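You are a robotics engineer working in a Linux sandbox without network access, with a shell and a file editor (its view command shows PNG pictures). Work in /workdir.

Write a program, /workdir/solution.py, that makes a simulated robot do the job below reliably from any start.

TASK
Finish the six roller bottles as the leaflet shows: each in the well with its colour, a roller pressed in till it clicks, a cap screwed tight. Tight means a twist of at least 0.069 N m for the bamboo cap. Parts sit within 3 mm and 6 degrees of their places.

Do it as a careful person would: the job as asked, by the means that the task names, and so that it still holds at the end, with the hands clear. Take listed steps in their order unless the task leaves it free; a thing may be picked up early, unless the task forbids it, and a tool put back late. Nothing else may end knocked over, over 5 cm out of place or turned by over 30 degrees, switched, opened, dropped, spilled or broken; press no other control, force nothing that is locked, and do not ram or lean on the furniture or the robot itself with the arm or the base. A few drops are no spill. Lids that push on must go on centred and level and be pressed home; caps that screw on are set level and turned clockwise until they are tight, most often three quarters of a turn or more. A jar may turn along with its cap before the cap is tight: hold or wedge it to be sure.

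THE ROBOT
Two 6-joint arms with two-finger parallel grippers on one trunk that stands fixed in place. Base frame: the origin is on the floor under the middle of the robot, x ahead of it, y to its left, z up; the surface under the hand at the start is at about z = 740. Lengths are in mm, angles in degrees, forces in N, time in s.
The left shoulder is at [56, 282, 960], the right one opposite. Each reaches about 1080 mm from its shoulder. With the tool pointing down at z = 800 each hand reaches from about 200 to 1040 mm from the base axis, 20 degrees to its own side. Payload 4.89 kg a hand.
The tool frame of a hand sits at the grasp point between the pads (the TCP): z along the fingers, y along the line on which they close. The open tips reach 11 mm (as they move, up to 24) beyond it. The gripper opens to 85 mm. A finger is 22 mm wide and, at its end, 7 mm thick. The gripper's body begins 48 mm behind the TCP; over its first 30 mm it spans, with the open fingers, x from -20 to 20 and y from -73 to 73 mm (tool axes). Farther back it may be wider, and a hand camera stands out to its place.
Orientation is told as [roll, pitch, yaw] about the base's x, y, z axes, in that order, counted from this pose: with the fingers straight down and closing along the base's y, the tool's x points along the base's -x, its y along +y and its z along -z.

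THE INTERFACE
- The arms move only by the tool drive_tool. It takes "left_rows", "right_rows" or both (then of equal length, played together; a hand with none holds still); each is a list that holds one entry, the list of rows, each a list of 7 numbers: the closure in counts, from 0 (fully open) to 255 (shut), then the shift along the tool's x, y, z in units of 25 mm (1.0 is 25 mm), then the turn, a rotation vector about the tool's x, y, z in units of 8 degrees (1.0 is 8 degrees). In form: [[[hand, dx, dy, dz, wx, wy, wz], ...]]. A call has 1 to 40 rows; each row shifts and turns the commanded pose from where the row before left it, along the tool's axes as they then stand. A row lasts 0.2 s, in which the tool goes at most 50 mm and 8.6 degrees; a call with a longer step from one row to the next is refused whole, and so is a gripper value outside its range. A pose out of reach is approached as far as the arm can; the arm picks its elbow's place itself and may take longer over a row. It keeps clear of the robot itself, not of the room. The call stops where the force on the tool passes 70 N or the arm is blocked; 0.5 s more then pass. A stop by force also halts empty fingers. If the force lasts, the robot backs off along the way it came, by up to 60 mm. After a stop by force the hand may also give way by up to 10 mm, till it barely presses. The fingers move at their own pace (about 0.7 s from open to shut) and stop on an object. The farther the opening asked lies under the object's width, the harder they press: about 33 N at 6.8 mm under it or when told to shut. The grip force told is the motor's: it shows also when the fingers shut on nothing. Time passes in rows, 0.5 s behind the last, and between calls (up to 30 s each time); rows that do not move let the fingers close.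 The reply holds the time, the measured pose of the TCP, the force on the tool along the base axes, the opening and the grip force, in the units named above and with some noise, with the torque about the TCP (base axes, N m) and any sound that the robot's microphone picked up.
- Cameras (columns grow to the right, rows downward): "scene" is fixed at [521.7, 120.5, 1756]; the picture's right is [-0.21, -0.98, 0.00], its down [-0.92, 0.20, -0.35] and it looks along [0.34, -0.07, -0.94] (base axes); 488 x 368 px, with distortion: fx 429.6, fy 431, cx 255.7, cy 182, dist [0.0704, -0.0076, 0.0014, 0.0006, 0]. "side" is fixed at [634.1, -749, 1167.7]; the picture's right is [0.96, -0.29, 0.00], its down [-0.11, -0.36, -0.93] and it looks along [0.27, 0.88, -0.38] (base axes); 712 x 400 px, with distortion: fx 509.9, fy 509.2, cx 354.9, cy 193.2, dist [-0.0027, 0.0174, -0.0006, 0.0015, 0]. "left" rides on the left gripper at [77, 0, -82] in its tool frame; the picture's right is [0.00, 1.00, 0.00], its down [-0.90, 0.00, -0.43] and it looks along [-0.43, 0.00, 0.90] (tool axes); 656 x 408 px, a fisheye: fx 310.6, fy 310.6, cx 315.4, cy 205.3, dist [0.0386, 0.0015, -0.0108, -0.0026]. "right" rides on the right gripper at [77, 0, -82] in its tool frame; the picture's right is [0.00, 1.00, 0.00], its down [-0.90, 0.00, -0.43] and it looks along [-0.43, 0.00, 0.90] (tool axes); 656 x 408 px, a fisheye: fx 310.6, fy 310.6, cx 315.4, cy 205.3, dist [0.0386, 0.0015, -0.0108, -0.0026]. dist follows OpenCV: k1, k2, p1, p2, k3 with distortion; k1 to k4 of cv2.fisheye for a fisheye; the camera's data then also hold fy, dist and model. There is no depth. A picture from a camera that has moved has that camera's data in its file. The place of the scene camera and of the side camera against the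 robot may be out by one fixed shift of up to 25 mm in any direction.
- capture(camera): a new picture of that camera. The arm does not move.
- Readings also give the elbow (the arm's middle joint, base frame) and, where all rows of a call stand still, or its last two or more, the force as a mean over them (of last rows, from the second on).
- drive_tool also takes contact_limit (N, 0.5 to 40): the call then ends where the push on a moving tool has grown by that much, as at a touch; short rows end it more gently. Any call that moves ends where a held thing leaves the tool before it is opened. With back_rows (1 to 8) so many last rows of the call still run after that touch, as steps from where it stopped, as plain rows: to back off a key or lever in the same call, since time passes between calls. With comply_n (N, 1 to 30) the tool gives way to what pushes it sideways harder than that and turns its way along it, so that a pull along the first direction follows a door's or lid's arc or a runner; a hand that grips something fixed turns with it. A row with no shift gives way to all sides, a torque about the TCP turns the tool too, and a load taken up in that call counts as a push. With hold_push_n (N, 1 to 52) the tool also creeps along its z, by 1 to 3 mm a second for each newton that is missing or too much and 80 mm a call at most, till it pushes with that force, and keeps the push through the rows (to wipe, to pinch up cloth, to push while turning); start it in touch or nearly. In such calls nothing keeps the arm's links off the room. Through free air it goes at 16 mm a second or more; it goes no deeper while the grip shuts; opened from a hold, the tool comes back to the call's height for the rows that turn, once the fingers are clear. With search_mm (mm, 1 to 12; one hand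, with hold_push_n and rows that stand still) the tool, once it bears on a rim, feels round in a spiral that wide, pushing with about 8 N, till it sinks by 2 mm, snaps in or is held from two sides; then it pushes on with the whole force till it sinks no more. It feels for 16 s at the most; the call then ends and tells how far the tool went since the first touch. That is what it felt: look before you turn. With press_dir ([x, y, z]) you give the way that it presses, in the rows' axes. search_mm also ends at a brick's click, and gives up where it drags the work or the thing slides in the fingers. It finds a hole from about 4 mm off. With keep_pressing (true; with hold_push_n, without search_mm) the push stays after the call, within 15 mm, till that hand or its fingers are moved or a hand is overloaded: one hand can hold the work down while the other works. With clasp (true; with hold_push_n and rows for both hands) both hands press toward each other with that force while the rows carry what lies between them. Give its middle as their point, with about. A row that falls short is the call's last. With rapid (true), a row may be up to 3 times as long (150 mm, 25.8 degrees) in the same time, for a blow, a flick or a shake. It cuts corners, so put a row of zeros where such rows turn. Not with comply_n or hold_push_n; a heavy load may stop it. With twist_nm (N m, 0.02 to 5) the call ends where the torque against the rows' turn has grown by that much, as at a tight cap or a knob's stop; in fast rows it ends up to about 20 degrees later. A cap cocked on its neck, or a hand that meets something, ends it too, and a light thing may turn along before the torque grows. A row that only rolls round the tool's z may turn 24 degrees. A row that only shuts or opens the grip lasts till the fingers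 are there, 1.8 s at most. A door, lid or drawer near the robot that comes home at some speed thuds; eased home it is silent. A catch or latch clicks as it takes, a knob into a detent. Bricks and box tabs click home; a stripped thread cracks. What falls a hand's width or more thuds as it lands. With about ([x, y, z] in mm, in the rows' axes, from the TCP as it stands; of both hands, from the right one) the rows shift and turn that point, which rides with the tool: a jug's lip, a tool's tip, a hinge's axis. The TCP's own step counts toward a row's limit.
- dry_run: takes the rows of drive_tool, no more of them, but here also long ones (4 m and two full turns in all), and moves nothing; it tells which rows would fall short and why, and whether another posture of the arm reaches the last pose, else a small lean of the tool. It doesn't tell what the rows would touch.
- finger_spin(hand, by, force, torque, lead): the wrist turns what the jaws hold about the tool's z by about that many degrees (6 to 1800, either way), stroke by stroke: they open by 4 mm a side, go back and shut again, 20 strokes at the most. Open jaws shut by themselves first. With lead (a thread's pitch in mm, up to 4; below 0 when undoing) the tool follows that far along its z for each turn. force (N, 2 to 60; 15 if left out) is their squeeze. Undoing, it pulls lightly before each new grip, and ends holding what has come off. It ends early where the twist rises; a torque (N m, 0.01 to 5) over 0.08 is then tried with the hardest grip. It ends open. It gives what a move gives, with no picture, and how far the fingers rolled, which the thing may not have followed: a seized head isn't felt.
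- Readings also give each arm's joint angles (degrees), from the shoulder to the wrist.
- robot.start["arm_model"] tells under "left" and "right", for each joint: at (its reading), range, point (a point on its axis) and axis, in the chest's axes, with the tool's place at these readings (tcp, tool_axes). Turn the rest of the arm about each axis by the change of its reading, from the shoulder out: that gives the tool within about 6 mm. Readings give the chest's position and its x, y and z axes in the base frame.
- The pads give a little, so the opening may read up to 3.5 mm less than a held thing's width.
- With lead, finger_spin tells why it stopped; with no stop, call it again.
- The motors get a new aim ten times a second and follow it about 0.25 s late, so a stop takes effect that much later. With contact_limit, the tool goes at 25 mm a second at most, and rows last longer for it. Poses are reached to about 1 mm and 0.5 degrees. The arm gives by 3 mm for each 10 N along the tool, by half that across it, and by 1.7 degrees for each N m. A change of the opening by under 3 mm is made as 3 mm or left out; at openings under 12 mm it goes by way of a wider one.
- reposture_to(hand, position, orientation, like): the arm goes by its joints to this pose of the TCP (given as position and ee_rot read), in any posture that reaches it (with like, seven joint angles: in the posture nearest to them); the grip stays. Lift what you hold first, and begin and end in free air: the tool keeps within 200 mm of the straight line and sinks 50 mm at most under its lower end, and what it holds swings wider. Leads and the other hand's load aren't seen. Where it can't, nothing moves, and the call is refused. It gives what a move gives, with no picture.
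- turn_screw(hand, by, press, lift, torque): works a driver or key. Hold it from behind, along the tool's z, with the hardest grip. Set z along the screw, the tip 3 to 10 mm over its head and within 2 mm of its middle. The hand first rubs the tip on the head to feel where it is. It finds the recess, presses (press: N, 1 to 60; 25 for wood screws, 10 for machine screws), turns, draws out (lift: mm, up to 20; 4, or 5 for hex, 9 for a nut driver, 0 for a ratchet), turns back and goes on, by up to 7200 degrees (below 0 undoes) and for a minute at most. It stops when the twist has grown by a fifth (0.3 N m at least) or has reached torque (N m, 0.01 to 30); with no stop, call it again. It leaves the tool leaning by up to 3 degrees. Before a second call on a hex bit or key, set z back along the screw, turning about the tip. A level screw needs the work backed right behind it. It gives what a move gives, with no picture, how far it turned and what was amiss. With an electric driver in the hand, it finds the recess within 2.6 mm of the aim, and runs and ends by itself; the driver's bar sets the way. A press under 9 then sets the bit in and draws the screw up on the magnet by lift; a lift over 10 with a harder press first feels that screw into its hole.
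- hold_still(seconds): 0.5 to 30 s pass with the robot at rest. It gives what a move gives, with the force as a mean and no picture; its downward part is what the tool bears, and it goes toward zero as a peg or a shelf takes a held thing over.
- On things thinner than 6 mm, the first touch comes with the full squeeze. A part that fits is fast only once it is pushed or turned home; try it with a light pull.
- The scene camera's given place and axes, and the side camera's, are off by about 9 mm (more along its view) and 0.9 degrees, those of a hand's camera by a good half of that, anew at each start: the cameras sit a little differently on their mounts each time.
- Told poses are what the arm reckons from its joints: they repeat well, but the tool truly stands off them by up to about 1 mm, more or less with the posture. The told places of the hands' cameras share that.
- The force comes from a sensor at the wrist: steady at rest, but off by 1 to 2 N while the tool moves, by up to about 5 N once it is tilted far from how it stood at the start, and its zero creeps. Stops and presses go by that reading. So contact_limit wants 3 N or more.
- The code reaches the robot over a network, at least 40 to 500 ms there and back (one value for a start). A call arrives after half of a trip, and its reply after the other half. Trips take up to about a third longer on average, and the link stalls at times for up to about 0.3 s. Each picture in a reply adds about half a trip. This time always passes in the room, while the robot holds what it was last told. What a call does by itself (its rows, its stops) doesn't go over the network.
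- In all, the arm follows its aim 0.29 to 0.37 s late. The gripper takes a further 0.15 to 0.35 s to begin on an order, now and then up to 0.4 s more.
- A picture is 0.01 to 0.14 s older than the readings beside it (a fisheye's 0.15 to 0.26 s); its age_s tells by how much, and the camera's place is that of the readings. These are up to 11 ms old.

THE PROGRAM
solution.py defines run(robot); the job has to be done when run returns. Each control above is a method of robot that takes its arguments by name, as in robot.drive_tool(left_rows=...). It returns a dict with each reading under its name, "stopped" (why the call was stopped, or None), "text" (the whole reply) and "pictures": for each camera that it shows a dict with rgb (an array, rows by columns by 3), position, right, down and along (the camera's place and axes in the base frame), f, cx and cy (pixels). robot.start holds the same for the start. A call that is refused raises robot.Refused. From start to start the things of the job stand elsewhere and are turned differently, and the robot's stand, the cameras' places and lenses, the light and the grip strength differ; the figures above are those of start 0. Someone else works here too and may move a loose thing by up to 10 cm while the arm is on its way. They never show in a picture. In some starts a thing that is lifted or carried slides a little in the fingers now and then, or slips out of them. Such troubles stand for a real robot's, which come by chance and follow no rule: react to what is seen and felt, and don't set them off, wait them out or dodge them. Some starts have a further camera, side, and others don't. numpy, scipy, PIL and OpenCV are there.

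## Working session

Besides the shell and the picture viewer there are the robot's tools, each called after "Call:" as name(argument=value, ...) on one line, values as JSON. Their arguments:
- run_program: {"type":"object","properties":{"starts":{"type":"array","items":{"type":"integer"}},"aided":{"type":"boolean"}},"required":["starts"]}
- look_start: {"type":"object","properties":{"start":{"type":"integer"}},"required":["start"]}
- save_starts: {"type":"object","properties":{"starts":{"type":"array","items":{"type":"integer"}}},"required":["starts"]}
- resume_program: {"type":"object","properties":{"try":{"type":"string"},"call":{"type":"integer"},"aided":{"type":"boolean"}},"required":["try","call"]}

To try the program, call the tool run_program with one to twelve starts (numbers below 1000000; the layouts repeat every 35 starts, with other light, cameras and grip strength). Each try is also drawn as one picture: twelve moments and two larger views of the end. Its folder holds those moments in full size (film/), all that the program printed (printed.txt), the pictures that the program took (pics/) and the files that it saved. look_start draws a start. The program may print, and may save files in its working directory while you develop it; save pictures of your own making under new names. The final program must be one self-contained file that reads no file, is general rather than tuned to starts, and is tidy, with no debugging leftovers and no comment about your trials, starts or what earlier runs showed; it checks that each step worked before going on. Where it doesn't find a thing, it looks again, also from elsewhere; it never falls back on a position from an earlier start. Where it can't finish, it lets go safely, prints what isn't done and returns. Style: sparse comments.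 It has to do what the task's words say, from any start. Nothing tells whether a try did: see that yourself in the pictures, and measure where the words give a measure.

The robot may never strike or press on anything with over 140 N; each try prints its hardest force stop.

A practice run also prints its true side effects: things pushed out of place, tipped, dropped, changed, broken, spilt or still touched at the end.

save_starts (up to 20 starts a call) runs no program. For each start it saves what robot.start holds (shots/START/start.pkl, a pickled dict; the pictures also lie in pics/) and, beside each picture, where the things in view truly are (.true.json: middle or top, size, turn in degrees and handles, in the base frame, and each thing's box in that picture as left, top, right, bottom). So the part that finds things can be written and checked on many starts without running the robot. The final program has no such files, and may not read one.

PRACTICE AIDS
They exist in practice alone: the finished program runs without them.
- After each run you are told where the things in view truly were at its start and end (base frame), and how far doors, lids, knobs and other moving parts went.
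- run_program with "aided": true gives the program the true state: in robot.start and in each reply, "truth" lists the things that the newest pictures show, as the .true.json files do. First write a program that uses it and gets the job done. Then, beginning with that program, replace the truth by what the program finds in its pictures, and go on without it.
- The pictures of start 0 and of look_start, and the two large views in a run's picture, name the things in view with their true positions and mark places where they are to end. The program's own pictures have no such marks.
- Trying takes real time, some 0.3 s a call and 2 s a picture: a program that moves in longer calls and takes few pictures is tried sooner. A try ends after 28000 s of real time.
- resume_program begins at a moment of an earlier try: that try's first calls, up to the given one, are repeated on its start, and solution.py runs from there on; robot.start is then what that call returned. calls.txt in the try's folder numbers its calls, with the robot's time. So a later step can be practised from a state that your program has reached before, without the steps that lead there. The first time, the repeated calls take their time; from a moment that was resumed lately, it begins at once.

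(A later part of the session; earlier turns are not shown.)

```bash
cd /workdir; cat src/i_job.py
```

```text
# ---------------------------------------------------------------- the job

TIGHT = 0.1  # N m: the 0.069 asked for, plus room for the noise of the sensor
WALL = 910  # farther to the left of the right tray, the arm's joints would meet the wall
TROUBLES = (Setback, ValueError, IndexError)  # a fit that degenerates is tried again like any setback


class Job:
    def __init__(self, robot):
        readings = dict(robot.start)
        self.left, self.right = self.arms = [Arm(robot, name, readings) for name in ("left", "right")]
        self.arm = self.right
        self.scene = Scene()
        self.home = None
        self.order = list(BOTTLES)
        self.failures = []

    # ---- moving

    def travel(self, p, R, **pace):
        self.arm.go(*route(self.scene.relief(), self.arm, p, R), **pace)

    def above(self, p, R, least=0):
        """The place over p at which the hand and its load clear everything."""
        room = gaps(self.scene.relief(), self.arm, p[None], R[None], self.arm.points())[0, 3]
        p = p + UP * np.clip(22 - room, least, 130)
        for _ in range(10):
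            if self.arm.links.solve(p, R)[0] < 4:
                p = p - 3 * unit((p - self.arm.links.base) * [1, 1, 0])
        return p

    def rise(self, least=0):
        p, R = self.arm.aim
        self.arm.go((self.above(p, R, least), R), step=20)

    def park(self):
        self.arm.opening = OPEN
        self.travel(*self.arm.rest, step=70)

    def use(self, arm):
        if arm is not self.arm:
            self.park()
            self.arm = arm

    def nearer(self, point):
        return min(self.arms, key=lambda arm: norm(point - arm.links.base) - 100 * (arm is self.arm))

    # ---- looking

    def look(self, target, direction=UP, distance=300, roll=None, past=None):
        if self.arm.held is None:
            self.arm.opening = OPEN
        pose = viewpoint(self.scene.relief(past), self.arm, np.asarray(target, float), direction, distance, roll)
        self.travel(*pose, step=70)
        return self.arm.picture()

    def note_fixtures(self, frames):
        self.scene.set_fixtures(frames)
        self.left.links.wall = self.scene.fixtures[RIGHT_TRAY].origin[1] + WALL

    def overview(self):
        """Finds the trays, the leaflet and the block from high up."""
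        self.use(self.left)
        views = []
        for y, yaw in ((330, 0), (120, -15), (-80, -25)):
            self.travel(np.array([730, y, 1080]) + RNG.uniform(-25, 25, 3), tool_axes(0, -5, yaw), step=70)
            views.append(self.arm.picture())
        self.note_fixtures({LEFT_TRAY: LEFT_TRAY.find(views[:2]), LEAFLET: LEAFLET.find(views),
                            RIGHT_TRAY: RIGHT_TRAY.find(views[1:])})
        self.scene.block = find_block(views)

    def calibrate(self, arm):
        self.use(arm)
        middle = at_height(self.scene.block.origin, BLOCK_TOP)
        back = unit((arm.links.base - middle) * [1, 1, 0])
        aside = np.cross(UP, back)
        views = [self.look(middle, UP + lean, distance, roll) for lean, distance, roll in (
            (0.5 * aside, 250, -100), (0.8 * back, 250, 0), (-0.5 * aside, 250, 70), (0 * UP, 320, 150))]
        self.scene.block = find_block(views[-1:], (), middle, 130)
        self.scene.block = calibrate(arm, views, self.scene.block)
        self.order = dot_colours(views, self.scene.block)

    def locate_block(self):
        """Measures where the block stands now, looking from the side of its dots."""
        scene = self.scene
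        for distance in (240, 380, 240, 240):
            known = scene.block
            view = self.look(at_height(known.origin, BLOCK_TOP), UP - 0.5 * known.axes[:, 1], distance)
            block = track_block(view, known, self.order)
            if block is None:
                with suppress(Setback):
                    block = track_block(view, find_block([view], self.order, known.origin, 150), self.order)
            scene.block = block or known
            if block and distance < 300 and norm(block.origin - known.origin) < 50:
                return view
        raise Setback("the block was not found")

    def survey(self, arm):
        """Lists the loose parts on that arm's side of the table."""
        self.use(arm)
        tray_kind = LEFT_TRAY if arm is self.left else RIGHT_TRAY
        middle = at_height(self.scene.fixtures[tray_kind].origin, TABLE)
        offsets = np.array([(-190, -200), (-20, -170), (130, -90), (150, 110), (0, 0), (-30, 150), (-170, 20)])
        offsets = offsets * [1, arm.side] + RNG.uniform(-20, 20, offsets.shape)
        views = [self.look(middle + at_height(offset, 0), UP - [0.12, 0, 0], 280) for offset in offsets]
        self.note_fixtures({kind: kind.find(views, self.scene.fixtures[kind]) for kind in (tray_kind, LEAFLET)})
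        self.scene.refresh(views, middle - [30, 50 * arm.side, 0], (330, 360))

    def inspect(self, part):
        """Measures a part from close by, and follows it if it has been moved; None if it is gone."""
        kind, spot, views = part.kind, part.centre, []
        part.score *= 0.7
        distance = 240 if kind in BOTTLES else 175
        self.use(self.nearer(spot))
        for attempt in range(4):
            back = unit((self.arm.links.base - spot) * [1, 1, 0])
            lean = unit(part.axis * [1, 1, 0] + 0.05 * back)
            lean = np.cross(UP, lean) if kind is not CAP else lean
            lean = lean * np.sign(lean @ back + 1e-6) * (-1) ** attempt * (0.4 if kind is ROLLER else 0.75)
            slants = lean, -lean * (0.9 if kind is CAP else 0.2)
            views = views[:1] + [self.look(spot, UP + slant, distance, past=part) for slant in slants]
            self.scene.forget(part)
            self.scene.refresh(views, spot, 125, kind)
            found = [other for other in self.scene.loose(kind) if norm(other.centre - spot) < 130]
            if not found:
                break
            part = min(found, key=lambda other: norm(other.centre - spot))
            if norm(part.centre - spot) > 25 or min(part.match([view], 1.5) for view in views) < 0.3 * part.score:
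                spot, views = part.centre, []
            elif part.lead > 0.08 * part.score or attempt > 1:
                return part
        return None

    # ---- taking and leaving parts

    def find(self, kind):
        """A freshly measured loose part of this kind; the clear, near and untried ones come first."""
        def rank(part):
            return part.centre[0] + 400 * len(self.failed_at(part)) - 4000 * min(part.score, 0.3)

        first = self.left if kind in BOTTLES else self.right
        for arm in (None, first, self.arms[first is self.left]):
            if arm:
                self.survey(arm)
            for _ in range(8):
                if self.scene.loose(kind) and (part := self.inspect(min(self.scene.loose(kind), key=rank))):
                    return part
        raise Setback(f"no {kind.name} was found")

    def failed_at(self, part):
        return [R for centre, R in self.failures if norm(centre - part.centre) < 8]

    def best_grasp(self, part, *ignored):
        relief, grasps = self.scene.relief(part, *ignored), []
        for _, arm, by_ends in product(range(3), sorted(self.arms, key=lambda arm: arm is not self.arm), (False, True)):
            if not (by_ends and abs(part.axis[2]) > 0.5):
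                grasps.append(plan_grasp(relief, arm, part, by_ends, self.failed_at(part)))
                if grasps[-1].merit > 5.5:
                    break
        return max(grasps, key=lambda grasp: grasp.merit)

    def obstacle(self, part, grasp):
        """A neighbour that has to go before the part can be taken well, if there is one."""
        for other in self.scene.parts:
            if (grasp.merit < 3 and 0 < norm(other.centre - part.centre) < 75
                    and self.best_grasp(part, other).merit > grasp.merit + 1.5 and self.best_grasp(other).merit > 3):
                return other
        return None

    def fetch(self, kind):
        """Ends with a part of this kind in the hand, held so that it can be mounted."""
        if self.arm.held is not None:
            self.set_down()
        wanted = self.find(kind)
        for _ in range(5):
            part, grasp = wanted, self.best_grasp(wanted)
            if other := self.obstacle(wanted, grasp):
                part = self.inspect(other) or wanted
                grasp = self.best_grasp(part)
            self.pick(part, grasp)
            if grasp.direct and part is wanted:
                return
            moved = self.set_down()
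            wanted = self.inspect(moved if part is wanted else wanted) or self.find(kind)
        raise Setback(f"the {kind.name} could not be taken the right way round")

    def pick(self, part, grasp):
        self.failures.append((part.centre, grasp.R))
        if grasp.merit < -3:
            raise Setback(f"there is no room to take the {part.kind.name}")
        self.use(grasp.arm)
        arm, p, R = grasp.arm, grasp.p, grasp.R
        arm.opening = grasp.opening
        self.travel(self.above(p, R, 30), R)
        room = gaps(self.scene.relief(), arm, p[None], R[None], arm.points())[0, 2]
        arm.go((p + UP * np.clip(6 - room, 12, 60), R), step=25, settle=1)
        short = arm.lower(p - UP * np.clip(2 - grasp.bite, 0, 1.5))
        if short > max(grasp.bite, 2.5):
            raise Setback(f"the fingers met something beside the {part.kind.name}")
        p, R = arm.pose()
        axis = part.axis @ R
        by_ends = abs(axis[1]) > 0.7
        arm.grip(0)
        self.scene.forget(part)
        arm.held = Part(part.kind, (part.centre - p) @ R * [1, 0, 1], axis * ([0, 1, 0] if by_ends else [1, 0, 1]))
        arm.last_seen = part
        arm.check_grip()
        self.rise(30)
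        arm.check_grip()
        self.failures = [failure for failure in self.failures if norm(failure[0] - part.centre) >= 8]

    def set_down(self):
        """Lays the held part on free table, or stands it there if it is held from above."""
        arm, held = self.arm, self.arm.held
        rise = 0 if abs(held.axis[2]) < 0.87 else -90 * np.sign(held.axis[2])
        for last_try in (False, True):
            relief = self.scene.relief()
            place = spare_spot(relief, arm) + UP * (held.kind.half if rise else held.kind.radius)
            p, R = plan_release(relief, arm, held, place, rise)
            self.travel(self.above(p, R, 35), R)
            arm.check_grip()
            short = arm.lower(p - UP)
            p, R = arm.pose()
            part = Part(held.kind, p + R @ held.centre, R @ held.axis, 0.2)
            self.scene.parts.append(part)  # after an early touch, this marks the place as taken
            if short < 8 or last_try:
                break
            self.rise(20)
        arm.release()
        self.rise(20)
        return part

    # ---- the steps of the leaflet

    def mount(self, well, kind):
        """Sets a bottle into its well, or a roller or a cap loosely onto its bottle."""
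        self.fetch(kind)
        arm, scene = self.arm, self.scene
        entry, rest = kind.entry
        deep_enough = max(rest + 3.5, entry / 2)
        arm.sounds = ""
        for _ in range(2):
            p, R = plan_release(scene.relief(well), arm, arm.held, scene.seat(well, kind).centre, 90)
            self.travel(self.above(p, R, entry + 25), R)
            view = arm.picture()
            arm.check_grip()
            block = track_block(view, scene.block, self.order)
            if block is None:
                self.locate_block()
            else:
                scene.block = block
            yaw = azimuth(R[:, 1]) - 90
            p, R = plan_release(scene.relief(well), arm, arm.held, scene.seat(well, kind).centre, 90, [yaw])
            if angle(R @ arm.held.axis, UP) > 3:
                raise Setback(f"the {kind.name} has turned in the fingers")
            if block is None:
                self.travel(self.above(p, R, entry + 25), R)
            arm.go((p + UP * (entry + 6), R), step=25)
            arm.lower(p + UP * (rest - 3))
            if arm.pose()[0][2] - p[2] > deep_enough:
                arm.push(8, search_mm=4)
            arm.check_grip()
            if arm.pose()[0][2] - p[2] < deep_enough or "snap" in arm.sounds:
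                arm.last_seen = scene.seat(well, kind)
                arm.release()
                scene.add_seated(well, kind)
                self.rise(20)
                return
            self.rise(entry)
        raise Setback(f"the {kind.name} did not go in")

    def missing(self, well):
        """Gives up the topmost part of a well for lost, unless it is the block that has moved."""
        scene = self.scene
        part = scene.seat(well, scene.seated[well][-1])
        self.free_hand()
        self.locate_block()
        if norm(scene.seat(well, part.kind).centre - part.centre) > 5:
            raise Setback("the block has moved")
        scene.seated[well].pop()
        self.arm.lost = part
        raise Setback(f"the {part.kind.name} is not in its place")

    def take_out(self, well, height, axis):
        """Lifts the topmost part of a well off again because it sits badly."""
        kind = self.scene.seated[well].pop()
        part = Part(kind, self.scene.seat(well, kind).centre + height * UP, axis)
        self.scene.parts.append(part)
        self.pick(part, self.best_grasp(part))
        raise Setback(f"the {kind.name} sat badly")

    def seat_bottle(self, well):
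        kind, scene = self.order[well], self.scene
        if not scene.seated[well]:
            self.mount(well, kind)
        for _ in range(2):
            view = self.look(scene.seat(well, kind).centre, UP - 0.6 * scene.block.axes[:, 1], 230)
            scene.block = track_block(view, scene.block, self.order) or scene.block
            bottle = scene.seat(well, kind)
            if bottle.fill(view) > 0.5:
                if Part(kind, bottle.centre, -UP).match([view], 1.5) > bottle.match([view], 1.5) + 0.05:
                    self.take_out(well, 0, -UP)
                return
            self.locate_block()
        self.missing(well)

    def over_well(self, well, opening, roll):
        """Brings the hand over a well, pointing down; gives the place for the finger tips at the table."""
        arm = self.arm
        arm.opening = opening
        p = at_height(self.scene.block.world(WELLS[well]), TABLE + tip(opening))
        R = arm.links.axes(p, [0, 0, roll])
        self.travel(p + UP * 118, R)
        return p, R

    def feel(self, well, height):
        """Sets the shut fingers on what stands in a well; tells how far its top is over that height."""
        p, R = self.over_well(well, 0, self.arm.links.solve(*self.arm.aim)[1][2])
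        self.arm.grip(0)
        self.arm.go((p + UP * (height + 12), R), step=25, settle=1)
        return self.arm.lower(p + UP * (height - 6)) - 6

    def press_roller(self, well):
        if ROLLER in self.scene.seated[well]:
            self.locate_block()
        else:
            self.mount(well, ROLLER)
        excess = self.feel(well, 85)
        if excess < -4.5:
            self.missing(well)
        for force in (28, 50):
            if excess < 4.5 and "snap" not in self.arm.sounds:
                self.arm.push(force)
        self.rise(20)
        if "snap" not in self.arm.sounds and excess > 3:
            self.take_out(well, excess, UP)

    @contextmanager
    def holding(self, well):
        """Keeps a bottle from turning with the left hand, which reaches in under the right one."""
        hand, block = self.left, self.scene.block
        ahead = block.axes[:, 1] * np.sign(block.axes[0, 1])
        R = tool_axes(0, -51, azimuth(ahead))
        p = at_height(block.world(WELLS[well]), TABLE + 42) - 15 * R[:, 2]
        before = p - 40 * ahead + 18 * UP
        hand.opening = 28
        try:
            hand.go((before, R))
            if hand.lower(p) > 4 or abs(hand.grip(0) - 19.5) > 2.5:
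                raise Setback("the left hand missed the bottle")
            yield
        finally:
            hand.grip(28)
            hand.follow([(hand.aim[0] + before - p, hand.aim[1])], step=15)
            hand.follow([hand.rest])

    def around_cap(self, well):
        p, R = self.over_well(well, 31, -160)
        if self.arm.lower(p + UP * 74) > 3:
            raise Setback("the fingers met the cap")
        return p, R

    def screw_cap(self, well):
        if CAP not in self.scene.seated[well]:
            self.mount(well, CAP)
        self.use(self.right)
        self.locate_block()
        arm = self.arm
        p, R = self.around_cap(well)

        def take_cap():
            if abs(arm.grip(0) - 20) > 2.5:
                self.missing(well)

        def turn_back(height):
            arm.grip(28)
            arm.go((p + UP * height, R), swing=24)

        # A light push keeps the bottle still while the cap runs down its thread.
        for rows, height in (13, 72), (13, 72), (6, 73):
            take_cap()
            arm.drive([arm.row()] * 3 + [arm.row(spin=24 * UP)] * rows, hold_push_n=10)
            arm.unload()
            turn_back(height)
        with self.holding(well):
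            firm = 0
            for degrees in (45, 37, 52, 41, 56, 33, 48, 60, 45):
                arm.grip(0)
                firm += arm.twist(degrees) >= TIGHT
                turn_back(73)
                if firm == 2:
                    break
        self.rise(25)
        if firm < 2:
            raise Setback("the cap is not tight yet")
        if abs(self.feel(well, 90.5)) > 2.5:
            raise Setback("the cap is not fully down")
        self.rise(20)

    def face_label(self, well):
        """Turns a finished bottle till its label faces its dot; clockwise only, which cannot loosen the cap."""
        self.use(self.right)
        arm, scene = self.arm, self.scene
        for _ in range(4):
            self.locate_block()
            bottle = scene.seat(well, self.order[well])
            views = [self.look(bottle.centre, scene.block.axes @ [side, 0.75, 1], 170) for side in (-0.85, 0.85)]
            degrees = (label_bearing(bottle, views) - scene.block.yaw + 90) % 360
            if abs(wrap(degrees)) < 3:
                return
            p, R = self.around_cap(well)
            for stroke in np.diff(np.linspace(0, degrees, 2 + int(degrees > 200))):
                arm.go((p + UP * 74, R), swing=24)
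                arm.grip(0)
                arm.twist(stroke)
                arm.grip(28)
            self.rise(25)
        raise Setback("the label does not face the front")

    # ---- the block

    def take_block(self, frames, stations):
        scene = self.scene
        reliefs = [scene.relief(scene.block)] + [scene.relief(scene.block, *range(6))] * len(frames)
        merit, arm, poses = max((plan_block_grasp(reliefs, arm, frames, stations) for arm in self.arms),
                                key=lambda plan: plan[0] + 0.3 * (plan[1] is self.arm))
        if merit < -4:
            raise Setback("there is no room to take the block")
        self.use(arm)
        p, R = poses[0]
        arm.opening = 72
        self.travel(self.above(p, R), R)
        arm.go((p + 28 * UP, R), step=25, settle=1)
        if arm.lower(p) > 4 or abs(arm.grip(0) - 2 * BLOCK_HALF[1]) > 4:
            raise Setback("the fingers missed the block")
        return poses

    def bring_block(self):
        self.locate_block()
        scene = self.scene
        self.home = self.home or scene.block
        relief = scene.relief(scene.block)
        goal = work_place(relief, scene.block)
        (p0, R0), (p, R) = self.take_block([scene.block, goal], np.arange(-40, 41, 10))
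        arm = self.arm
        arm.load = (scene.block.world(slab(0, 0, TABLE - 5, *BLOCK_HALF, 12)) - p0) @ R0
        try:
            self.rise()
            self.travel(self.above(p, R), R, step=35, swing=12)
            arm.lower(p - UP)
            if arm.width() > 50:
                scene.block = goal
        finally:
            arm.load = None
        arm.grip(76)
        self.rise()
        if scene.block is not goal:
            raise Setback("the block slipped out")

    def return_block(self):
        self.locate_block()
        scene = self.scene
        for _ in range(3):
            if norm(scene.block.origin - self.home.origin) < 25 and abs(wrap(scene.block.yaw - self.home.yaw)) < 12:
                return
            frames = plan_slide(scene.relief(scene.block, *range(6)), scene.block, self.home)
            poses = self.take_block(frames, [-112, -104, -96, -88, 88, 96, 104, 112])
            self.arm.follow(poses[1:], step=15, swing=6)
            self.arm.grip(72)
            scene.block = frames[-1]
            self.rise()
            self.locate_block()
        raise Setback("the block is not back in its place")

    # ---- the whole

    def free_hand(self):
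        arm = self.arm
        arm.unload()
        if arm.held is None and arm.opening == 0:
            arm.release()
        self.rise(10)
        if arm.held is not None:
            self.set_down()

    def recover(self):
        """Frees the hand after a setback and looks for what may have been dropped."""
        arm = self.arm
        self.free_hand()
        if arm.lost is not None:
            lost, arm.lost = arm.lost, None
            for spot in (at_height(arm.aim[0], TABLE), at_height(lost.centre, TABLE)):
                views = [self.look(spot, UP + [lean, 0, 0], 270) for lean in (-0.35, 0.2)]
                self.scene.refresh(views, spot, 170)

    def insist(self, what, step, *args, tries=6):
        for _ in range(tries):
            try:
                step(*args)
                return True
            except TROUBLES as trouble:
                print(f"{what}: {trouble}")
            for _ in range(3):
                with suppress(*TROUBLES):
                    self.recover()
                    break
        return False

    def work(self):
        """Does the job and gives a list of what is not done."""
        for step, *args in ((self.overview,), (self.calibrate, self.left), (self.survey, self.left),
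                            (self.calibrate, self.right), (self.survey, self.right), (self.bring_block,)):
            if not self.insist("getting ready", step, *args, tries=4):
                return ["all six bottles"]
        undone, wells = [], list(range(6))
        for name, step in (("seating", self.seat_bottle), ("roller", self.press_roller),
                           ("cap", self.screw_cap), ("label", self.face_label)):
            for well in list(wells):
                what = f"{self.order[well].name}, {name}"
                if not self.insist(what, step, well, tries=8):
                    undone.append(what)
                    wells.remove(well)
        if not self.insist("putting the block back", self.return_block, tries=3):
            undone.append("putting the block back")
        return undone


def run(robot):
    job = Job(robot)
    undone = job.work()
    job.insist("clearing the hand", job.park, tries=3)
    print("Not done: " + "; ".join(undone) if undone else "All six bottles are finished.")
```

```bash
cd /workdir; cat src/g_scene.py src/h_plan.py; cat src/dbg.py; cat t72.py lib.py
```

```text
# ---------------------------------------------------------------- what is known of the table

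MAP_CORNER, MAP_SHAPE = np.array([330, -750]), np.array([950, 1650])
MARGINS = (1, 3, 8, 20)


def cells(points):
    index = np.clip(np.rint(points[..., :2] - MAP_CORNER).astype(int), 0, MAP_SHAPE - 1)
    return index[..., 0], index[..., 1]


def pile(heights, points):
    np.maximum.at(heights, cells(points), points[:, 2].astype(np.float32))


class Scene:
    """The heights of the fixed things, the block with what is seated in it, and the loose parts."""

    def __init__(self):
        self.ground = np.full(MAP_SHAPE, TABLE, np.float32)
        self.fixtures, self.block, self.parts = {}, None, []
        self.seated = [[] for _ in WELLS]

    def set_fixtures(self, frames):
        self.fixtures.update(frames)
        left, right = self.fixtures[LEFT_TRAY].origin, self.fixtures[RIGHT_TRAY].origin
        (front, first), (back, _), (_, last) = cells(right - [390, 280, 0]), cells(right + 340), cells(left + 340)
        # Far from the trays the table is not searched and counts as taken.
        self.ground[:] = TABLE + 110
        self.ground[:back - 290] = TABLE + 35
        self.ground[:back, first:last] = TABLE
        self.ground[:front] = TABLE - 1
        for fixture, frame in self.fixtures.items():
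            pile(self.ground, frame.world(fixture.surface))

    def seat(self, well, kind):
        return Part(kind, at_height(self.block.world(WELLS[well]), SEAT_HEIGHTS.get(kind, TABLE + 38)), UP)

    def loose(self, kind):
        return [part for part in self.parts if part.kind is kind]

    def forget(self, part):
        self.parts = [other for other in self.parts if other is not part]

    def lacks(self, kind):
        return sum(kind in kinds for kinds in self.seated) < (1 if kind in BOTTLES else len(WELLS))

    def add_seated(self, well, kind):
        self.seated[well].append(kind)
        self.parts = [part for part in self.parts if self.lacks(part.kind)]

    def mounted(self, without=()):
        return [self.seat(well, kind) for well, kinds in enumerate(self.seated) if well not in without
                for kind in kinds]

    def floor(self, with_block=True):
        heights = self.ground.copy()
        if self.block and with_block:
            pile(heights, self.block.world(slab(0, 0, BLOCK_TOP, *BLOCK_HALF)))
        return heights

    def relief(self, *without):
        """The heights of all but the named parts, wells or block, widened by each of the margins."""
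        heights = self.floor(self.block not in without)
        for part in self.parts + self.mounted(without):
            if part not in without:
                pile(heights, part.skin())
        layers = [heights]
        for step in np.diff((0,) + MARGINS):
            shape = cv2.MORPH_ELLIPSE if step < 8 else cv2.MORPH_RECT
            layers.append(cv2.dilate(layers[-1], cv2.getStructuringElement(shape, (2 * int(step) + 1,) * 2)))
        return cv2.merge(layers[1:])

    def refresh(self, views, centre, reach, expected=None):
        """Brings the list of loose parts around a place up to date with the views."""
        heights, hiding = self.floor(), self.floor()
        for part in self.mounted():
            pile(hiding, part.centre + slab(0, 0, part.kind.half + 4, 15, 15))

        def showing(point):
            around = point + grid([-12, 12], [-12, 12], [0])
            good = [v for v in views if v.sees(around).min() > 0.5 and in_sight(hiding, point, v.eye)]
            return sorted(good, key=lambda v: norm((v.eye - point) * [2, 2, 1]))[:3]

        def real(part):
            seen = showing(part.centre)
            return (bool(seen) and part.match(seen, 2) > (0.2 if part.kind is CAP else 0.13)
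                    and max(map(part.fill, seen[:2])) > (0.55 if part.kind in BOTTLES else 0.7))

        def gone(part):
            return np.all(np.abs(part.centre - centre)[:2] < reach) and showing(part.centre) and not real(part)

        self.parts = [part for part in self.parts if not gone(part)]
        xs, ys = (np.arange(c - r, c + r, 2.0) for c, r in zip(centre, np.broadcast_to(reach, 2) + 20))
        floor = grid(xs, ys, [0]).reshape(len(xs), len(ys), 3)
        floor[..., 2] = ndimage.grey_opening(heights[cells(floor)], 8)
        for kind in filter(self.lacks, [*BOTTLES, CAP, ROLLER]):
            spots = list(likely_spots(kind, views, floor)[:3 if kind in BOTTLES else 16])
            for spot in spots + [floor[len(xs) // 2, len(ys) // 2]] * (kind is expected):
                # Smaller parts give way to larger ones: a bottle's label can pass for a roller.
                smaller = [other for other in self.parts if other.kind.half < kind.half]
                known = [other for other in self.parts + self.mounted() if other not in smaller]
                middle = spot + UP * kind.radius
                if not showing(middle) or any(other.covers(middle, 2) for other in known):
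                    continue
                part = fit_part(kind, showing(middle), spot, lambda points: heights[cells(points)])
                if real(part) and not any(other.covers(part.centre, 3) for other in known):
                    inside = [other for other in smaller if part.covers(other.centre, 1)]
                    self.parts = [other for other in self.parts if other not in inside] + [part]
            if kind in BOTTLES:
                for double in sorted(self.loose(kind), key=lambda part: -part.score)[1:]:
                    self.parts.remove(double)


def in_sight(heights, point, eyes):
    line = point + np.linspace(0.08, 1, 24)[:, None] * (eyes[..., None, :] - point)
    return np.all(line[..., 2] > heights[cells(line)], -1)


# ---------------------------------------------------------------- planning

WRIST_UNDERSIDE = slab(0, 0, -55, 52, 52, 17)


def box_points(xs, ys, zs):
    return grid(*[np.linspace(low, high, int((high - low) / 13) + 2) for low, high in (xs, ys, zs)])


@cache
def hand_points(width):
    """Points on the hand in its tool frame, and how each moves as the fingers part."""
    sections = finger_sections(width)[::-1]
    finger = []
    for z in np.append(sections[:, 0], np.arange(-62, sections[-3, 0] - 3, 9)):
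        inner, outer, half = (np.interp(z, sections[:, 0], column) for column in sections.T[1:])
        finger.append(grid(np.linspace(-half, half, 5), np.linspace(inner, outer, int((outer - inner) / 14) + 2), [z]))
    fingers = np.concatenate(finger + [points * [1, -1, 1] for points in finger])
    palm = [box_points((-20, 20), (-20, 20), (-43, -42)), box_points((-22, 22), (-72, 72), (-98, -86))]
    camera = [box_points((36, 103), (-20, 20), (-120, -81)), box_points((-60, -30), (-20, 20), (-124, -81))]
    shaft = [42 * heading(np.arange(0, 360, 20.0)) - UP * z for z in (95, 115, 140, 170)]
    body = np.concatenate(palm + camera + shaft)
    return np.concatenate([fingers, body]), np.concatenate([np.sign(fingers) * [0, 1, 0], 0 * body])


def gaps(relief, arm, p, R, points):
    """How far hand and wrist stay above each layer of the relief, for each pose."""
    wrist = (arm.links.solve(p, R)[2][:, :, None] + WRIST_UNDERSIDE).reshape(len(p), -1, 3)
    world = np.concatenate([p[:, None] + points @ np.swapaxes(R, 1, 2), wrist], 1)
    return (world[..., 2:].astype(np.float32) - relief[cells(world)]).min(1)


def comfort(arm, p, R):
    """A merit that falls as the arm nears the end of its reach or of its wrist's range."""
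    spare, angles, _ = arm.links.solve(p, R)
    reached = arm.links.reaches(p, R) & arm.links.reaches(p + 40 * UP, R)
    return np.where(reached, np.interp(spare, [4, 25], [-0.5, 0]) - norm(angles / [70, 60, 220]) ** 4 / 2, -100)


def viewpoint(relief, arm, target, direction, distance, roll=None):
    """A pose from which the hand's camera sees the target from about that direction."""
    count = 3000
    toward = unit(unit(direction) + RNG.normal(size=(count, 3)) * RNG.uniform(0, 0.8, (count, 1)) ** 2)
    bearing = unit(RNG.uniform([-0.2, -0.25, 1], [0.2, -0.08, 1], (count, 3))) @ CAMERA_AXES.T
    R = turn(toward * RNG.uniform(-180, 180, (count, 1))) @ align(bearing, -toward)
    stretch = RNG.uniform(0, 0.8, count) ** 2
    eyes = target + distance * (1 + stretch[:, None]) * toward
    p = eyes - R @ CAMERA_AT
    angles, now = arm.links.solve(p, R)[1], arm.links.solve(*arm.aim)[1]
    cost = angle(toward, direction) / 5 + 6 * stretch + norm(angles[:, :2]) / 50
    cost += np.abs(angles[:, 2] - now[2]) / 100 if roll is None else np.abs(angles[:, 2] - roll) / 20
    cost += 100 * ~(arm.links.reaches(p, R, 12) & (R[:, 2, 2] < -0.55))
    best = np.argsort(cost)[:400]
    cost = cost[best] + 100 * (gaps(relief, arm, p[best], R[best], arm.points())[:, 3] < 25)
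    cost += 5 * ~in_sight(relief[..., 0], target, eyes[best])
    if cost.min() > 100:
        raise Setback("there is no place to look from")
    return p[best[cost.argmin()]], R[best[cost.argmin()]]


def route(relief, arm, p, R):
    """Stops that lead to a pose within the arm's reach and over everything on the table."""
    start, best = arm.aim, (-np.inf, None)
    for rise, back in ((None, 0), (0, 0), (40, 0), (30, 20), (90, 0), (70, 20),
                       (50, 70), (130, 50), (70, 150), (180, 150), (180, 280)):
        stops = [(p, R)]
        if rise is not None:
            top = max(start[0][2], p[2]) + rise
            stops = [(at_height(q - back * unit(q - arm.links.base), top), Q) for q, Q in (start, (p, R))] + stops
        ps, Rs = map(np.array, zip(*arm.path(start, stops, 20, 8)))
        if arm.links.solve(ps, Rs)[0][1:].min() > 2:
            room = gaps(relief, arm, ps, Rs, arm.points())[:, 3]
            spare = room.min() - min(18, room[0] - 1, room[-1] - 1)
            if spare >= 0:
                return stops
            best = max(best, (spare, stops), key=lambda option: option[0])
    if best[0] < -12:
        raise Setback("there is no free way")
    return best[1]


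Grasp = namedtuple("Grasp", "merit arm p R opening bite direct")


def plan_grasp(relief, arm, part, by_ends, shunned=()):
    """The best way to take a part by its sides or its ends; a direct grasp can also mount it."""
    kind = part.kind
    width = 2 * (kind.half if by_ends else kind.radius)
    points, parting = hand_points(width)
    stations = np.linspace(*kind.grip, 28)[:, None]
    base, upright = azimuth(part.axis) + 90 * by_ends, abs(part.axis[2]) > 0.95

    def inside(spots):
        return np.minimum(11 - np.abs(spots[..., 0]), tip(width) - spots[..., 2])

    def lay_out(q):
        yaw, roll, pitch, station, aside, depth, gap = q.T
        skew, roll = (yaw + 90) % 180 - 90, (roll - roll.clip(-10, 10)).clip(-25, 25) * (not (by_ends or upright))
        R = turn(roll[:, None] * part.axis) @ tool_axes(0, pitch.clip(-58, 58), base + yaw - skew.clip(-10, 10))
        axis, gap = part.axis @ R, gap.clip(1.5, 6)
        across = np.abs(axis[:, 1]).clip(0, 1)
        along = np.sqrt(1 - across ** 2)
        opening = 2 * (kind.half * across + kind.radius * along + gap)
        centre = (np.stack([aside, 0 * yaw, tip(width) - depth], 1) - station[:, None] * axis) * [1, 0, 1]
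        p = part.centre - (R @ centre[..., None])[..., 0]
        room = gaps(relief, arm, p, R, points + parting * (opening - width)[:, None, None] / 2)
        lift = (1.3 - room[:, :1]).clip(0)
        p, centre, room = p + lift * UP, centre - lift * R[:, 2], room + lift
        tips = grid([-11, 11], [-0.5, 0.5], [1]) * np.stack([1 + 0 * yaw, opening, tip(opening)], 1)[:, None]
        tips = (tips - centre[:, None]) @ np.swapaxes(R, 1, 2)
        beside = np.hypot(dot(tips, unit(R[:, None, :, 1] * [1, 1, 0])), tips[..., 2].clip(0)).min(1)
        play = gap - np.maximum(np.abs(centre[:, 1]), opening / 2 - beside)

        depths = inside(centre[:, None] + stations * axis[:, None] * (not by_ends))
        bite, span = depths.max(1), (depths / 2).clip(0, 1).mean(1) * np.ptp(kind.grip)
        slant = np.degrees(np.arctan2(axis[:, 0], -axis[:, 2]))
        foot = centre[:, None] + kind.bare[0] * axis[:, None]
        foot = foot + np.linspace(-1, 1, 21)[:, None] * kind.bare[1] * np.cross(axis, [0, 1, 0])[:, None]
        faults = (np.abs(slant) - 51) / 8, 10 * across - 1, 2.5 - bite, 3 - span / 2, inside(foot).max(1)
        lack = np.clip(faults, 0, None).sum(0)
        direct = lack == 0
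        merit = (np.interp(bite, [-30, -3, -2, 1.5, 4, 9], [-30, -6, -2, 2, 3, 3.3])
                 + np.interp(span, [0, 9, 22], [0, 0.6, 1]) * (not by_ends)
                 + direct * np.interp(slant, [-51, -45, 0, 45, 51], [1.3, 1.5, 1.8, 1.8, 1.6])
                 + np.interp(play, [-10, 1.5, 3, 6], [-23, 0, 1, 1.4])
                 + np.interp(room[:, 1], [-3, 0], [0, 1.2]) + np.interp(room[:, 2], [-30, -10, 0], [0, 0.4, 0.7])
                 - np.interp(along if by_ends else across, [0, 0.25, 1], [0, 0.75, 12])
                 - np.abs(pitch) / 150 - np.abs(roll) / 15 + comfort(arm, p, R)
                 - 20 * (centre[:, 2] - kind.half * np.abs(axis[:, 2]) < -22) - 20 * (opening > OPEN)
                 - 2 * ((np.abs(slant) > 140) & (not by_ends)))
        for failed in shunned:
            merit -= 2 * (norm(turn_between(failed, R)) < 25)
        return lack, merit, p, R, opening, bite, direct

    def search(pull):
        def score(q):
            lack, merit, *_ = lay_out(q)
            return merit - pull * lack

        count = 700
        flips, skews = RNG.integers(0, 2, count), RNG.uniform(-1, 1, count)
        yaws = 180 * flips + (90 * skews if upright else 45 * skews ** 3)
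        starts = np.column_stack([yaws, 30 * RNG.uniform(-1, 1, count) ** 3,
                                  RNG.uniform([-58, kind.grip[0], -8, 2, 1], [58, kind.grip[1], 8, 12, 7], (count, 5))])
        return climb(score, starts[np.argsort(-score(starts))[:6]], [12, 8, 12, 5, 5, 4, 2.5], 14, 16)[0][0]

    options = lay_out(np.array([search(pull) for pull in (0, 0 if by_ends else 2)]))[1:]
    merit, *rest = max(zip(*options), key=lambda option: option[0])
    return Grasp(merit, arm, *rest)


def plan_release(relief, arm, held, place, rise, yaws=None):
    """The tool pose that brings a held part's centre to a place, its axis rising by so many degrees."""
    pitches = np.arange(-56, 56.1, 0.25)
    rises = 90 - angle(tool_axes(0, pitches, 0) @ held.axis, UP)
    pitch = pitches[np.argmin(np.abs(rises - rise) + 0.01 * np.abs(pitches))]
    R = tool_axes(0, pitch, np.arange(0, 360, 7.5) if yaws is None else yaws)
    p = place - R @ held.centre
    room = gaps(relief, arm, p, R, hand_points(round(arm.width()) + 9)[0])
    merit = comfort(arm, p, R) + room.clip(-10, 2) @ [0.3, 0.2, 0.05, 0.02]
    merit += 3 * (R[:, 0] @ held.axis).clip(-1, 0.3)  # a top that points at the robot is hard to take again
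    if merit.max() < -50:
        raise Setback("the place is out of reach")
    return p[merit.argmax()], R[merit.argmax()]


def free_room(relief):
    return cv2.distanceTransform((relief[..., 0] == TABLE).astype(np.uint8), cv2.DIST_L2, 3)


def spare_spot(relief, arm):
    spots = grid(np.arange(560, 720, 10), arm.side * np.arange(-100, 500, 10), [TABLE])
    merit = free_room(relief)[cells(spots)].clip(0, 100) - 0.08 * norm(spots - [610, arm.side * 270, TABLE])
    return spots[merit.argmax()]


def work_place(relief, block):
    """Free table, crosswise in front of the robot, where both hands reach every well."""
    poses = grid(np.arange(560, 670, 10), np.arange(-60, 130, 10), [90 if wrap(block.yaw) > 0 else -90])
    room = free_room(relief)[cells(placed(poses, slab(0, 0, 0, *BLOCK_HALF, 10)))].min(1)
    best = poses[np.argmax(room.clip(0, 70) - 0.1 * norm(poses[:, :2] - [620, 60]))]
    return Frame(at_height(best, 0), best[2])


def plan_block_grasp(reliefs, arm, frames, stations):
    """The best hold across the block for taking it through the frames: merit, arm and tool poses."""
    options = grid(stations, np.arange(-50, 51, 5), [0, 180], [4, 10])
    R = tool_axes(0, options[:, 1], options[:, 2])
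    tips = options[:, :1] * [1, 0, 0] + UP * (TABLE + options[:, 3:] + 11 * np.abs(R[:, 2, :1]))
    p = tips - tip(2 * BLOCK_HALF[1]) * R[..., 2]
    merits = []
    for frame, relief in zip(frames, reliefs):
        pose = frame.world(p), frame.axes @ R
        room = gaps(relief, arm, *pose, hand_points(70)[0])
        merits.append(comfort(arm, *pose) + room.clip(-5, 1) @ [2, 0.3, 0.2, 0.05])
    merit = np.min(merits, 0) - np.abs(options) @ [0.01, 0.01, 0, 0.05]
    best = merit.argmax()
    return merit[best], arm, [(frame.world(p[best]), frame.axes @ R[best]) for frame in frames]


def plan_slide(relief, block, home):
    """Frames along which the block slides over free table to its home, or close to it."""
    room, outline = free_room(relief), slab(0, 0, 0, *BLOCK_HALF, 12)
    start = np.array([*block.origin[:2], block.yaw])
    goal = np.array([*home.origin[:2], block.yaw + wrap(home.yaw - block.yaw)])
    steps = np.linspace(0, 1, 13)[:, None]

    def way(q):
        via, end = q[:, None, :3], goal + q[:, None, 3:]
        return np.concatenate([start + steps * (via - start), via + steps[1:] * (end - via)], 1)

    def merit(q):
        poses = way(q)
        free = room[cells(placed(poses.reshape(-1, 3), outline))].min(1).reshape(len(q), -1)
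        length = norm(np.diff(poses, axis=1) * [1, 1, 2]).sum(1)
        return (free.min(1).clip(0, 12) + 0.5 * free.clip(0, 25).mean(1) - 0.5 * norm(q[:, 3:] * [1, 1, 2])
                - 0.01 * length - (550 - q[:, 0]).clip(0))

    vias = grid(np.arange(560, 760, 30), goal[1] + np.arange(-80, 81, 20), np.linspace(start[2], goal[2], 4))
    starts = np.hstack([vias, 0 * vias])
    best, _ = climb(merit, starts[np.argsort(-merit(starts))[:4]], [20, 20, 10, 5, 5, 2], tries=25)
    return [Frame(at_height(pose, 0), pose[2]) for pose in way(best[:1])[0]]


# ---- development logging (not part of the final program)
import pickle as _pk, time as _tm, traceback as _tb, builtins as _bi
_LOG = open('log.txt', 'w', buffering=1); _VF = open('views.pkl', 'wb'); _ST = dict(calls=0, views=0, depth=0, t=0, truth=None)
def _f(x):
    if isinstance(x, Part): return f"<{x.kind.name} {_f(x.centre)} ax{np.round(x.axis, 2).tolist()} s{x.score:.2f} l{x.lead:.2f}>"
    if isinstance(x, Kind): return x.name
    if isinstance(x, Arm): return x.name
    if isinstance(x, View): return f"v{x.n}"
    if isinstance(x, Frame): return f"F({x.origin[0]:.1f},{x.origin[1]:.1f},{x.yaw:.1f})"
    if isinstance(x, Grasp): return f"G(m{x.merit:.1f} {x.arm.name} {_f(x.p)} {_f(x.R)} o{x.opening:.0f} b{x.bite:.1f} d{int(x.direct)})"
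    if isinstance(x, np.ndarray) and x.shape == (3, 3): return 'R' + str(np.round(Rotation.from_matrix(x @ TOOL_DOWN).as_euler('xyz', degrees=True)).astype(int).tolist()).replace(' ', '')
    if isinstance(x, np.ndarray): return str(np.round(x.astype(float), 1).tolist()).replace(' ', '') if x.size < 12 else 'arr'
    if isinstance(x, (list, tuple)): return '[' + ','.join(map(_f, x)) + ']' if len(x) < 25 else 'list'
    if isinstance(x, (float, np.floating)): return f"{x:.2f}"
    return str(x)
def _log(*a): _LOG.write(f"{_ST['calls']:4d} " + ' ' * _ST['depth'] + ' '.join(x if isinstance(x, str) else _f(x) for x in a) + '\n')
def _wrap(owner, name, after=None, enter=True):
    fn = getattr(owner, name) if owner else globals()[name]
    def w(*a, **k):
        if enter: _log(name, *a[bool(owner):])
        _ST['depth'] += 1
        try: r = fn(*a, **k)
        except Setback as e:
            if not getattr(e, 'seen', 0): e.seen = 1; _log('!!', name, str(e))
            raise
        finally: _ST['depth'] -= 1
        if after: _log(' =' + name, *after(r, *a))
        return r
    setattr(owner, name, w) if owner else globals().__setitem__(name, w)
def _near(c):
    T = [t for t in _ST['truth'] or [] if t['name'] != 'bottle block']
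    if not T: return ''
    t = min(T, key=lambda t: norm(c - t['centre'])); return f"TRUE {t['name']} err{_f(c - t['centre'])} tilt{t['tilt']}" if norm(c - t['centre']) < 25 else ''
def _blk(f):
    T = [t for t in _ST['truth'] or [] if t['name'] == 'bottle block']
    return f"err{_f((f.origin - T[0]['centre'])[:2])}" if T and f else ''
def print(*a):
    _log('PRINT', *map(str, a))
    if str(a[0]).startswith(('Not done', 'All six')): _bi.print(*a)
def _picture(self):
    r = self.robot.capture(camera=self.name); pic = dict(r['pictures'][self.name]); v = View(pic, self)
    _ST['calls'] += 1; v.n = _ST['views']; _ST['views'] += 1; _ST['truth'] = r.get('truth')
    pic['rgb'] = None; sc = _ST['job'].scene
    _pk.dump(dict(call=_ST['calls'], arm=self.name, pose=self.pose(), width=self.width(), pic=pic, truth=r.get('truth'), mount=self.mount,
        held=self.held and (self.held.kind.name, self.held.centre, self.held.axis), block=sc.block and (sc.block.origin, sc.block.yaw),
        fix={k.name: (f.origin, f.yaw) for k, f in sc.fixtures.items()}, seated=[[k.name for k in s] for s in sc.seated],
        parts=[(p.kind.name, p.centre, p.axis, p.score, p.lead) for p in sc.parts]), _VF); _VF.flush()
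    return v
Arm.picture = _picture
_DL = open('drive.txt', 'w', buffering=1)
class _Robot:
    def __init__(s, r): s.r = r
    def __getattr__(s, n): return getattr(s.r, n)
    def drive_tool(s, **k):
        _ST['calls'] += 1; r = s.r.drive_tool(**k); h = 'left' if 'left_rows' in k else 'right'
        _DL.write(f"{_ST['calls']} t{r['time']} {h[0]} n{len(k[h + '_rows'][0])} {[(a, b) for a, b in k.items() if 'rows' not in a and 'dir' not in a]} " + ' '.join(str(np.array(r[f'{h}_{x}']).tolist()).replace(' ', '') for x in ('position', 'ee_rot', 'force', 'wrist_torque', 'grip_width')) + f" {r['stopped'] or ''} {r.get('heard') or ''}\n")
        if r.get('heard'): _log('HEARD', str(r['heard']))
        if r['stopped'] and 'as was asked' not in r['stopped']: _log('STOP', r['stopped'][:110])
        a = getattr(_ST.get('job'), h, None)
        if a and a.held is not None and r.get('truth'):
            p, R = np.array(r[h + '_position']), tool_axes(*r[h + '_ee_rot']); key = a.held.kind.name.split()[0] if a.held.kind in BOTTLES else 'steel' if a.held.kind is ROLLER else 'bamboo'
            T = [((np.array(t['centre']) - p) @ R - a.held.centre, t['tilt']) for t in r['truth'] if key in t['name']]
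            if T:
                d, tilt = min(T, key=lambda t: norm(t[0])); tilt -= angle(R @ a.held.axis, UP); old = _ST.get('slip')
                if norm(d) < 25 and (old is None or old[0] is not a.held or norm(old[1] - d) > 1.8 or abs(old[2] - tilt) > 3):
                    _log('INHAND' if old is None or old[0] is not a.held else 'SLIP', d, f'tilt{tilt:.0f} down', -R[2]); _ST['slip'] = a.held, d, tilt
        return r
for _n in ('overview', 'fetch', 'mount', 'seat_bottle', 'press_roller', 'screw_cap', 'bring_block', 'return_block', 'recover'): _wrap(Job, _n)
_wrap(Job, 'calibrate', lambda r, j, a: (j.scene.block, a.mount, [k.name[:2] for k in j.order]))
_wrap(Job, 'survey', lambda r, j, a: (list(j.scene.fixtures.values()), '\n' + '\n'.join('          ' + _f(p) for p in j.scene.parts)))
_wrap(Job, 'locate_block', lambda r, j: (j.scene.block,), False)
_wrap(Job, 'inspect', lambda r, j, p: (r, f"v{_ST['views'] - 1}", r and _near(r.centre)))
_wrap(Job, 'pick', lambda r, j, *a: (j.arm.held, j.arm.width()))
_wrap(Job, 'set_down', lambda r, j: (r,), False)
_wrap(Job, 'take_block', lambda r, j, *a: (j.arm, r[0], r[-1]), False)
_wrap(Arm, 'lower', lambda r, a, p: (p, r), False)
_wrap(Arm, 'push', lambda r, a, f: (f, a.pose()[0]), False)
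_wrap(Arm, 'twist', lambda r, a, d: (r, a.pose()[0]), False)
_wrap(Job, 'feel', lambda r, *a: (r,), False)
_wrap(None, 'track_block', lambda r, v, *b: (v, r, _blk(r)), False)
def _lab(b): return [round(wrap(t['yaw'] - 90)) for t in _ST['truth'] or [] if t['name'].startswith(b.kind.name.split()[0])]
_wrap(None, 'label_bearing', lambda r, b, v: (b.kind, wrap(r), 'true', _lab(b), 'want', wrap(_ST['job'].scene.block.yaw - 90), v, [round(angle(x.eye - b.centre, UP)) for x in v]), False)
_init = Job.__init__
def _jinit(self, robot): _init(self, robot); _ST['job'] = self
Job.__init__ = _jinit
_run = run
def run(robot):
    t, c = _tm.time(), _tm.process_time()
    try: _run(_Robot(robot))
    except Exception: _log(_tb.format_exc()); _bi.print(_tb.format_exc()[-600:])
    _log(f"real {_tm.time() - t:.0f} cpu {_tm.process_time() - c:.0f} rss {__import__('resource').getrusage(0).ru_maxrss // 1000}")
from lib import *
r=Run('029_start191')
for k in range(2):
    V=[r.view(n) for n in range(3+4*k,7+4*k)]; a=V[0].arm
    for v in V: v.arm=a
    b=find_block(V[-1:],(),(748,131),130); print('last',b.origin.round(1),round(b.yaw,1))
    for v in V:
        try:
            f=find_block([v],(),b.origin,40); S=sight_marks(v,f)
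            print(v.n,f.origin.round(1),round(f.yaw,1),norm(f.world(DOTS)-b.world(DOTS)).max().round(),len(S),'scale',len(S)>2 and (np.ptp([f.local(c)[0] for m,c in S])/np.ptp([m[0] for m,c in S])).round(3))
        except Setback as e: print(v.n,e)
    import lib; ls=lib.least_squares
    def spy(*A,**K):
        f=ls(*A,**K)
        if len(f.x)==9: print(f.x.round(1),np.percentile(norm(f.fun.reshape(-1,2)),[50,90]).round(2))
        return f
    lib.least_squares=spy
    try: calibrate(a,V,b)
    except Setback as e: print(e)
    lib.least_squares=ls
import glob,time,pickle,sys
for f in sorted(glob.glob('/workdir/src/[a-k]_*.py')): exec(compile(open(f).read(),f,'exec'))
from ds import *
from mont import mont
class FakeArm:
    def __init__(s,name): s.name=name; s.mount=np.zeros(6)
    def pose(s): return s._p
    def width(s): return s._w
def mkviews(s,mounts=None):
    L=load(s); A={h:FakeArm(h) for h in ('left','right')}; V=[]
    if mounts:
        for h in A: A[h].mount=mounts[h]
    for e in L:
        a=A[e['arm']]; a._p=e['pose']; a._w=e['width']; v=View(e['pic'],a); v.raw=e['pic']['rgb']; v.truth=e['truth']; V.append(v)
    return V,A
def rectify(v,frame,xs,ys,z,img=None):
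    P=frame.world(grid(xs,ys,[z])).reshape(len(xs),len(ys),3)
    return sample(v.raw if img is None else img,v.project(P))
def draw(v,part,size=72,scale=2,txt=None):
    k=part.kind; tw=unit(v.eye-part.centre); sd=unit(np.cross(part.axis,tw)); B=np.stack([np.cross(sd,part.axis),sd,part.axis])
    pts=outline_table(k.profile)[int(round(angle(part.axis,tw)/4))][0]@B+part.centre
    c=v.project(part.centre); im=cv2.resize(cv2.getRectSubPix(v.raw,(size,size),tuple(map(float,c))),None,fx=scale,fy=scale,interpolation=cv2.INTER_CUBIC)
    f=lambda P:tuple(((v.project(P)-c)*scale+(size*scale-1)/2).round().astype(int).tolist())
    for p in pts: cv2.circle(im,f(p),1,(255,0,0),-1)
    cv2.circle(im,f(part.centre+part.axis*k.half),2,(0,200,0),-1)
    if txt: cv2.putText(im,txt,(1,11),0,.38,(0,0,255))
    return im
np.set_printoptions(suppress=True,linewidth=200)
from PIL import Image
KINDS={k.name:k for k in BOTTLES+[ROLLER,CAP]}; FIX={k.name:k for k in (LEFT_TRAY,RIGHT_TRAY,LEAFLET)}
class Run:
    def __init__(s,name):
        s.name=name; s.E=[]; f=open(f'/workdir/runs/{name}/views.pkl','rb')
        while True:
            try: s.E.append(pickle.load(f))
            except EOFError: break
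        s.files=sorted([x for x in glob.glob(f'/workdir/runs/{name}/pics/*.png') if '/000_' not in x],key=lambda x:int(x.split('/')[-1].split('_')[0]))[-len(s.E):]
    def view(s,n,mount=None):
        e=s.E[n]; a=FakeArm(e['arm']); a.mount=e['mount'] if mount is None else mount; a._p=e['pose']; a._w=e['width']
        pic=dict(e['pic']); pic['rgb']=np.array(Image.open(s.files[n]).convert('RGB')); v=View(pic,a); v.raw=pic['rgb']; v.truth=e['truth']; v.n=n; return v
    def scene(s,n):
        e=s.E[n]; sc=Scene(); sc.set_fixtures({FIX[k]:Frame(*v) for k,v in e['fix'].items()}); sc.block=Frame(*e['block'])
        sc.seated=[[KINDS[k] for k in w] for w in e['seated']]; sc.parts=[Part(KINDS[p[0]],*p[1:]) for p in e['parts']]; return sc
class PArm:
    def __init__(s,side,w=85.5): s.side=side; s.name='left' if side>0 else 'right'; s.links=Linkage(side); s.w=w; s.held=s.load=None; s.opening=w
    def width(s): return s.w
    points=Arm.points; path=Arm.path
def eul(R): return np.round(Rotation.from_matrix(R@TOOL_DOWN).as_euler('xyz',degrees=True)).astype(int).tolist()
def topview(sc,frames=(),marks=()):
    im=cv2.cvtColor(((sc.relief()[...,0]-735)*4).clip(0,255).astype(np.uint8),cv2.COLOR_GRAY2RGB)
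    for f in frames:
        P=f.world(np.array([(1,1,0),(-1,1,0),(-1,-1,0),(1,-1,0)])*[124,29,0])[:,:2]-MAP_CORNER
        cv2.polylines(im,[P[:,::-1].round().astype(np.int32)],True,(255,0,0),1)
    for m in marks: cv2.circle(im,tuple((np.array(m[:2])-MAP_CORNER)[::-1].round().astype(int).tolist()),4,(0,255,0),-1)
    return np.ascontiguousarray(im[100:800,250:1400][::-1,::-1])
```

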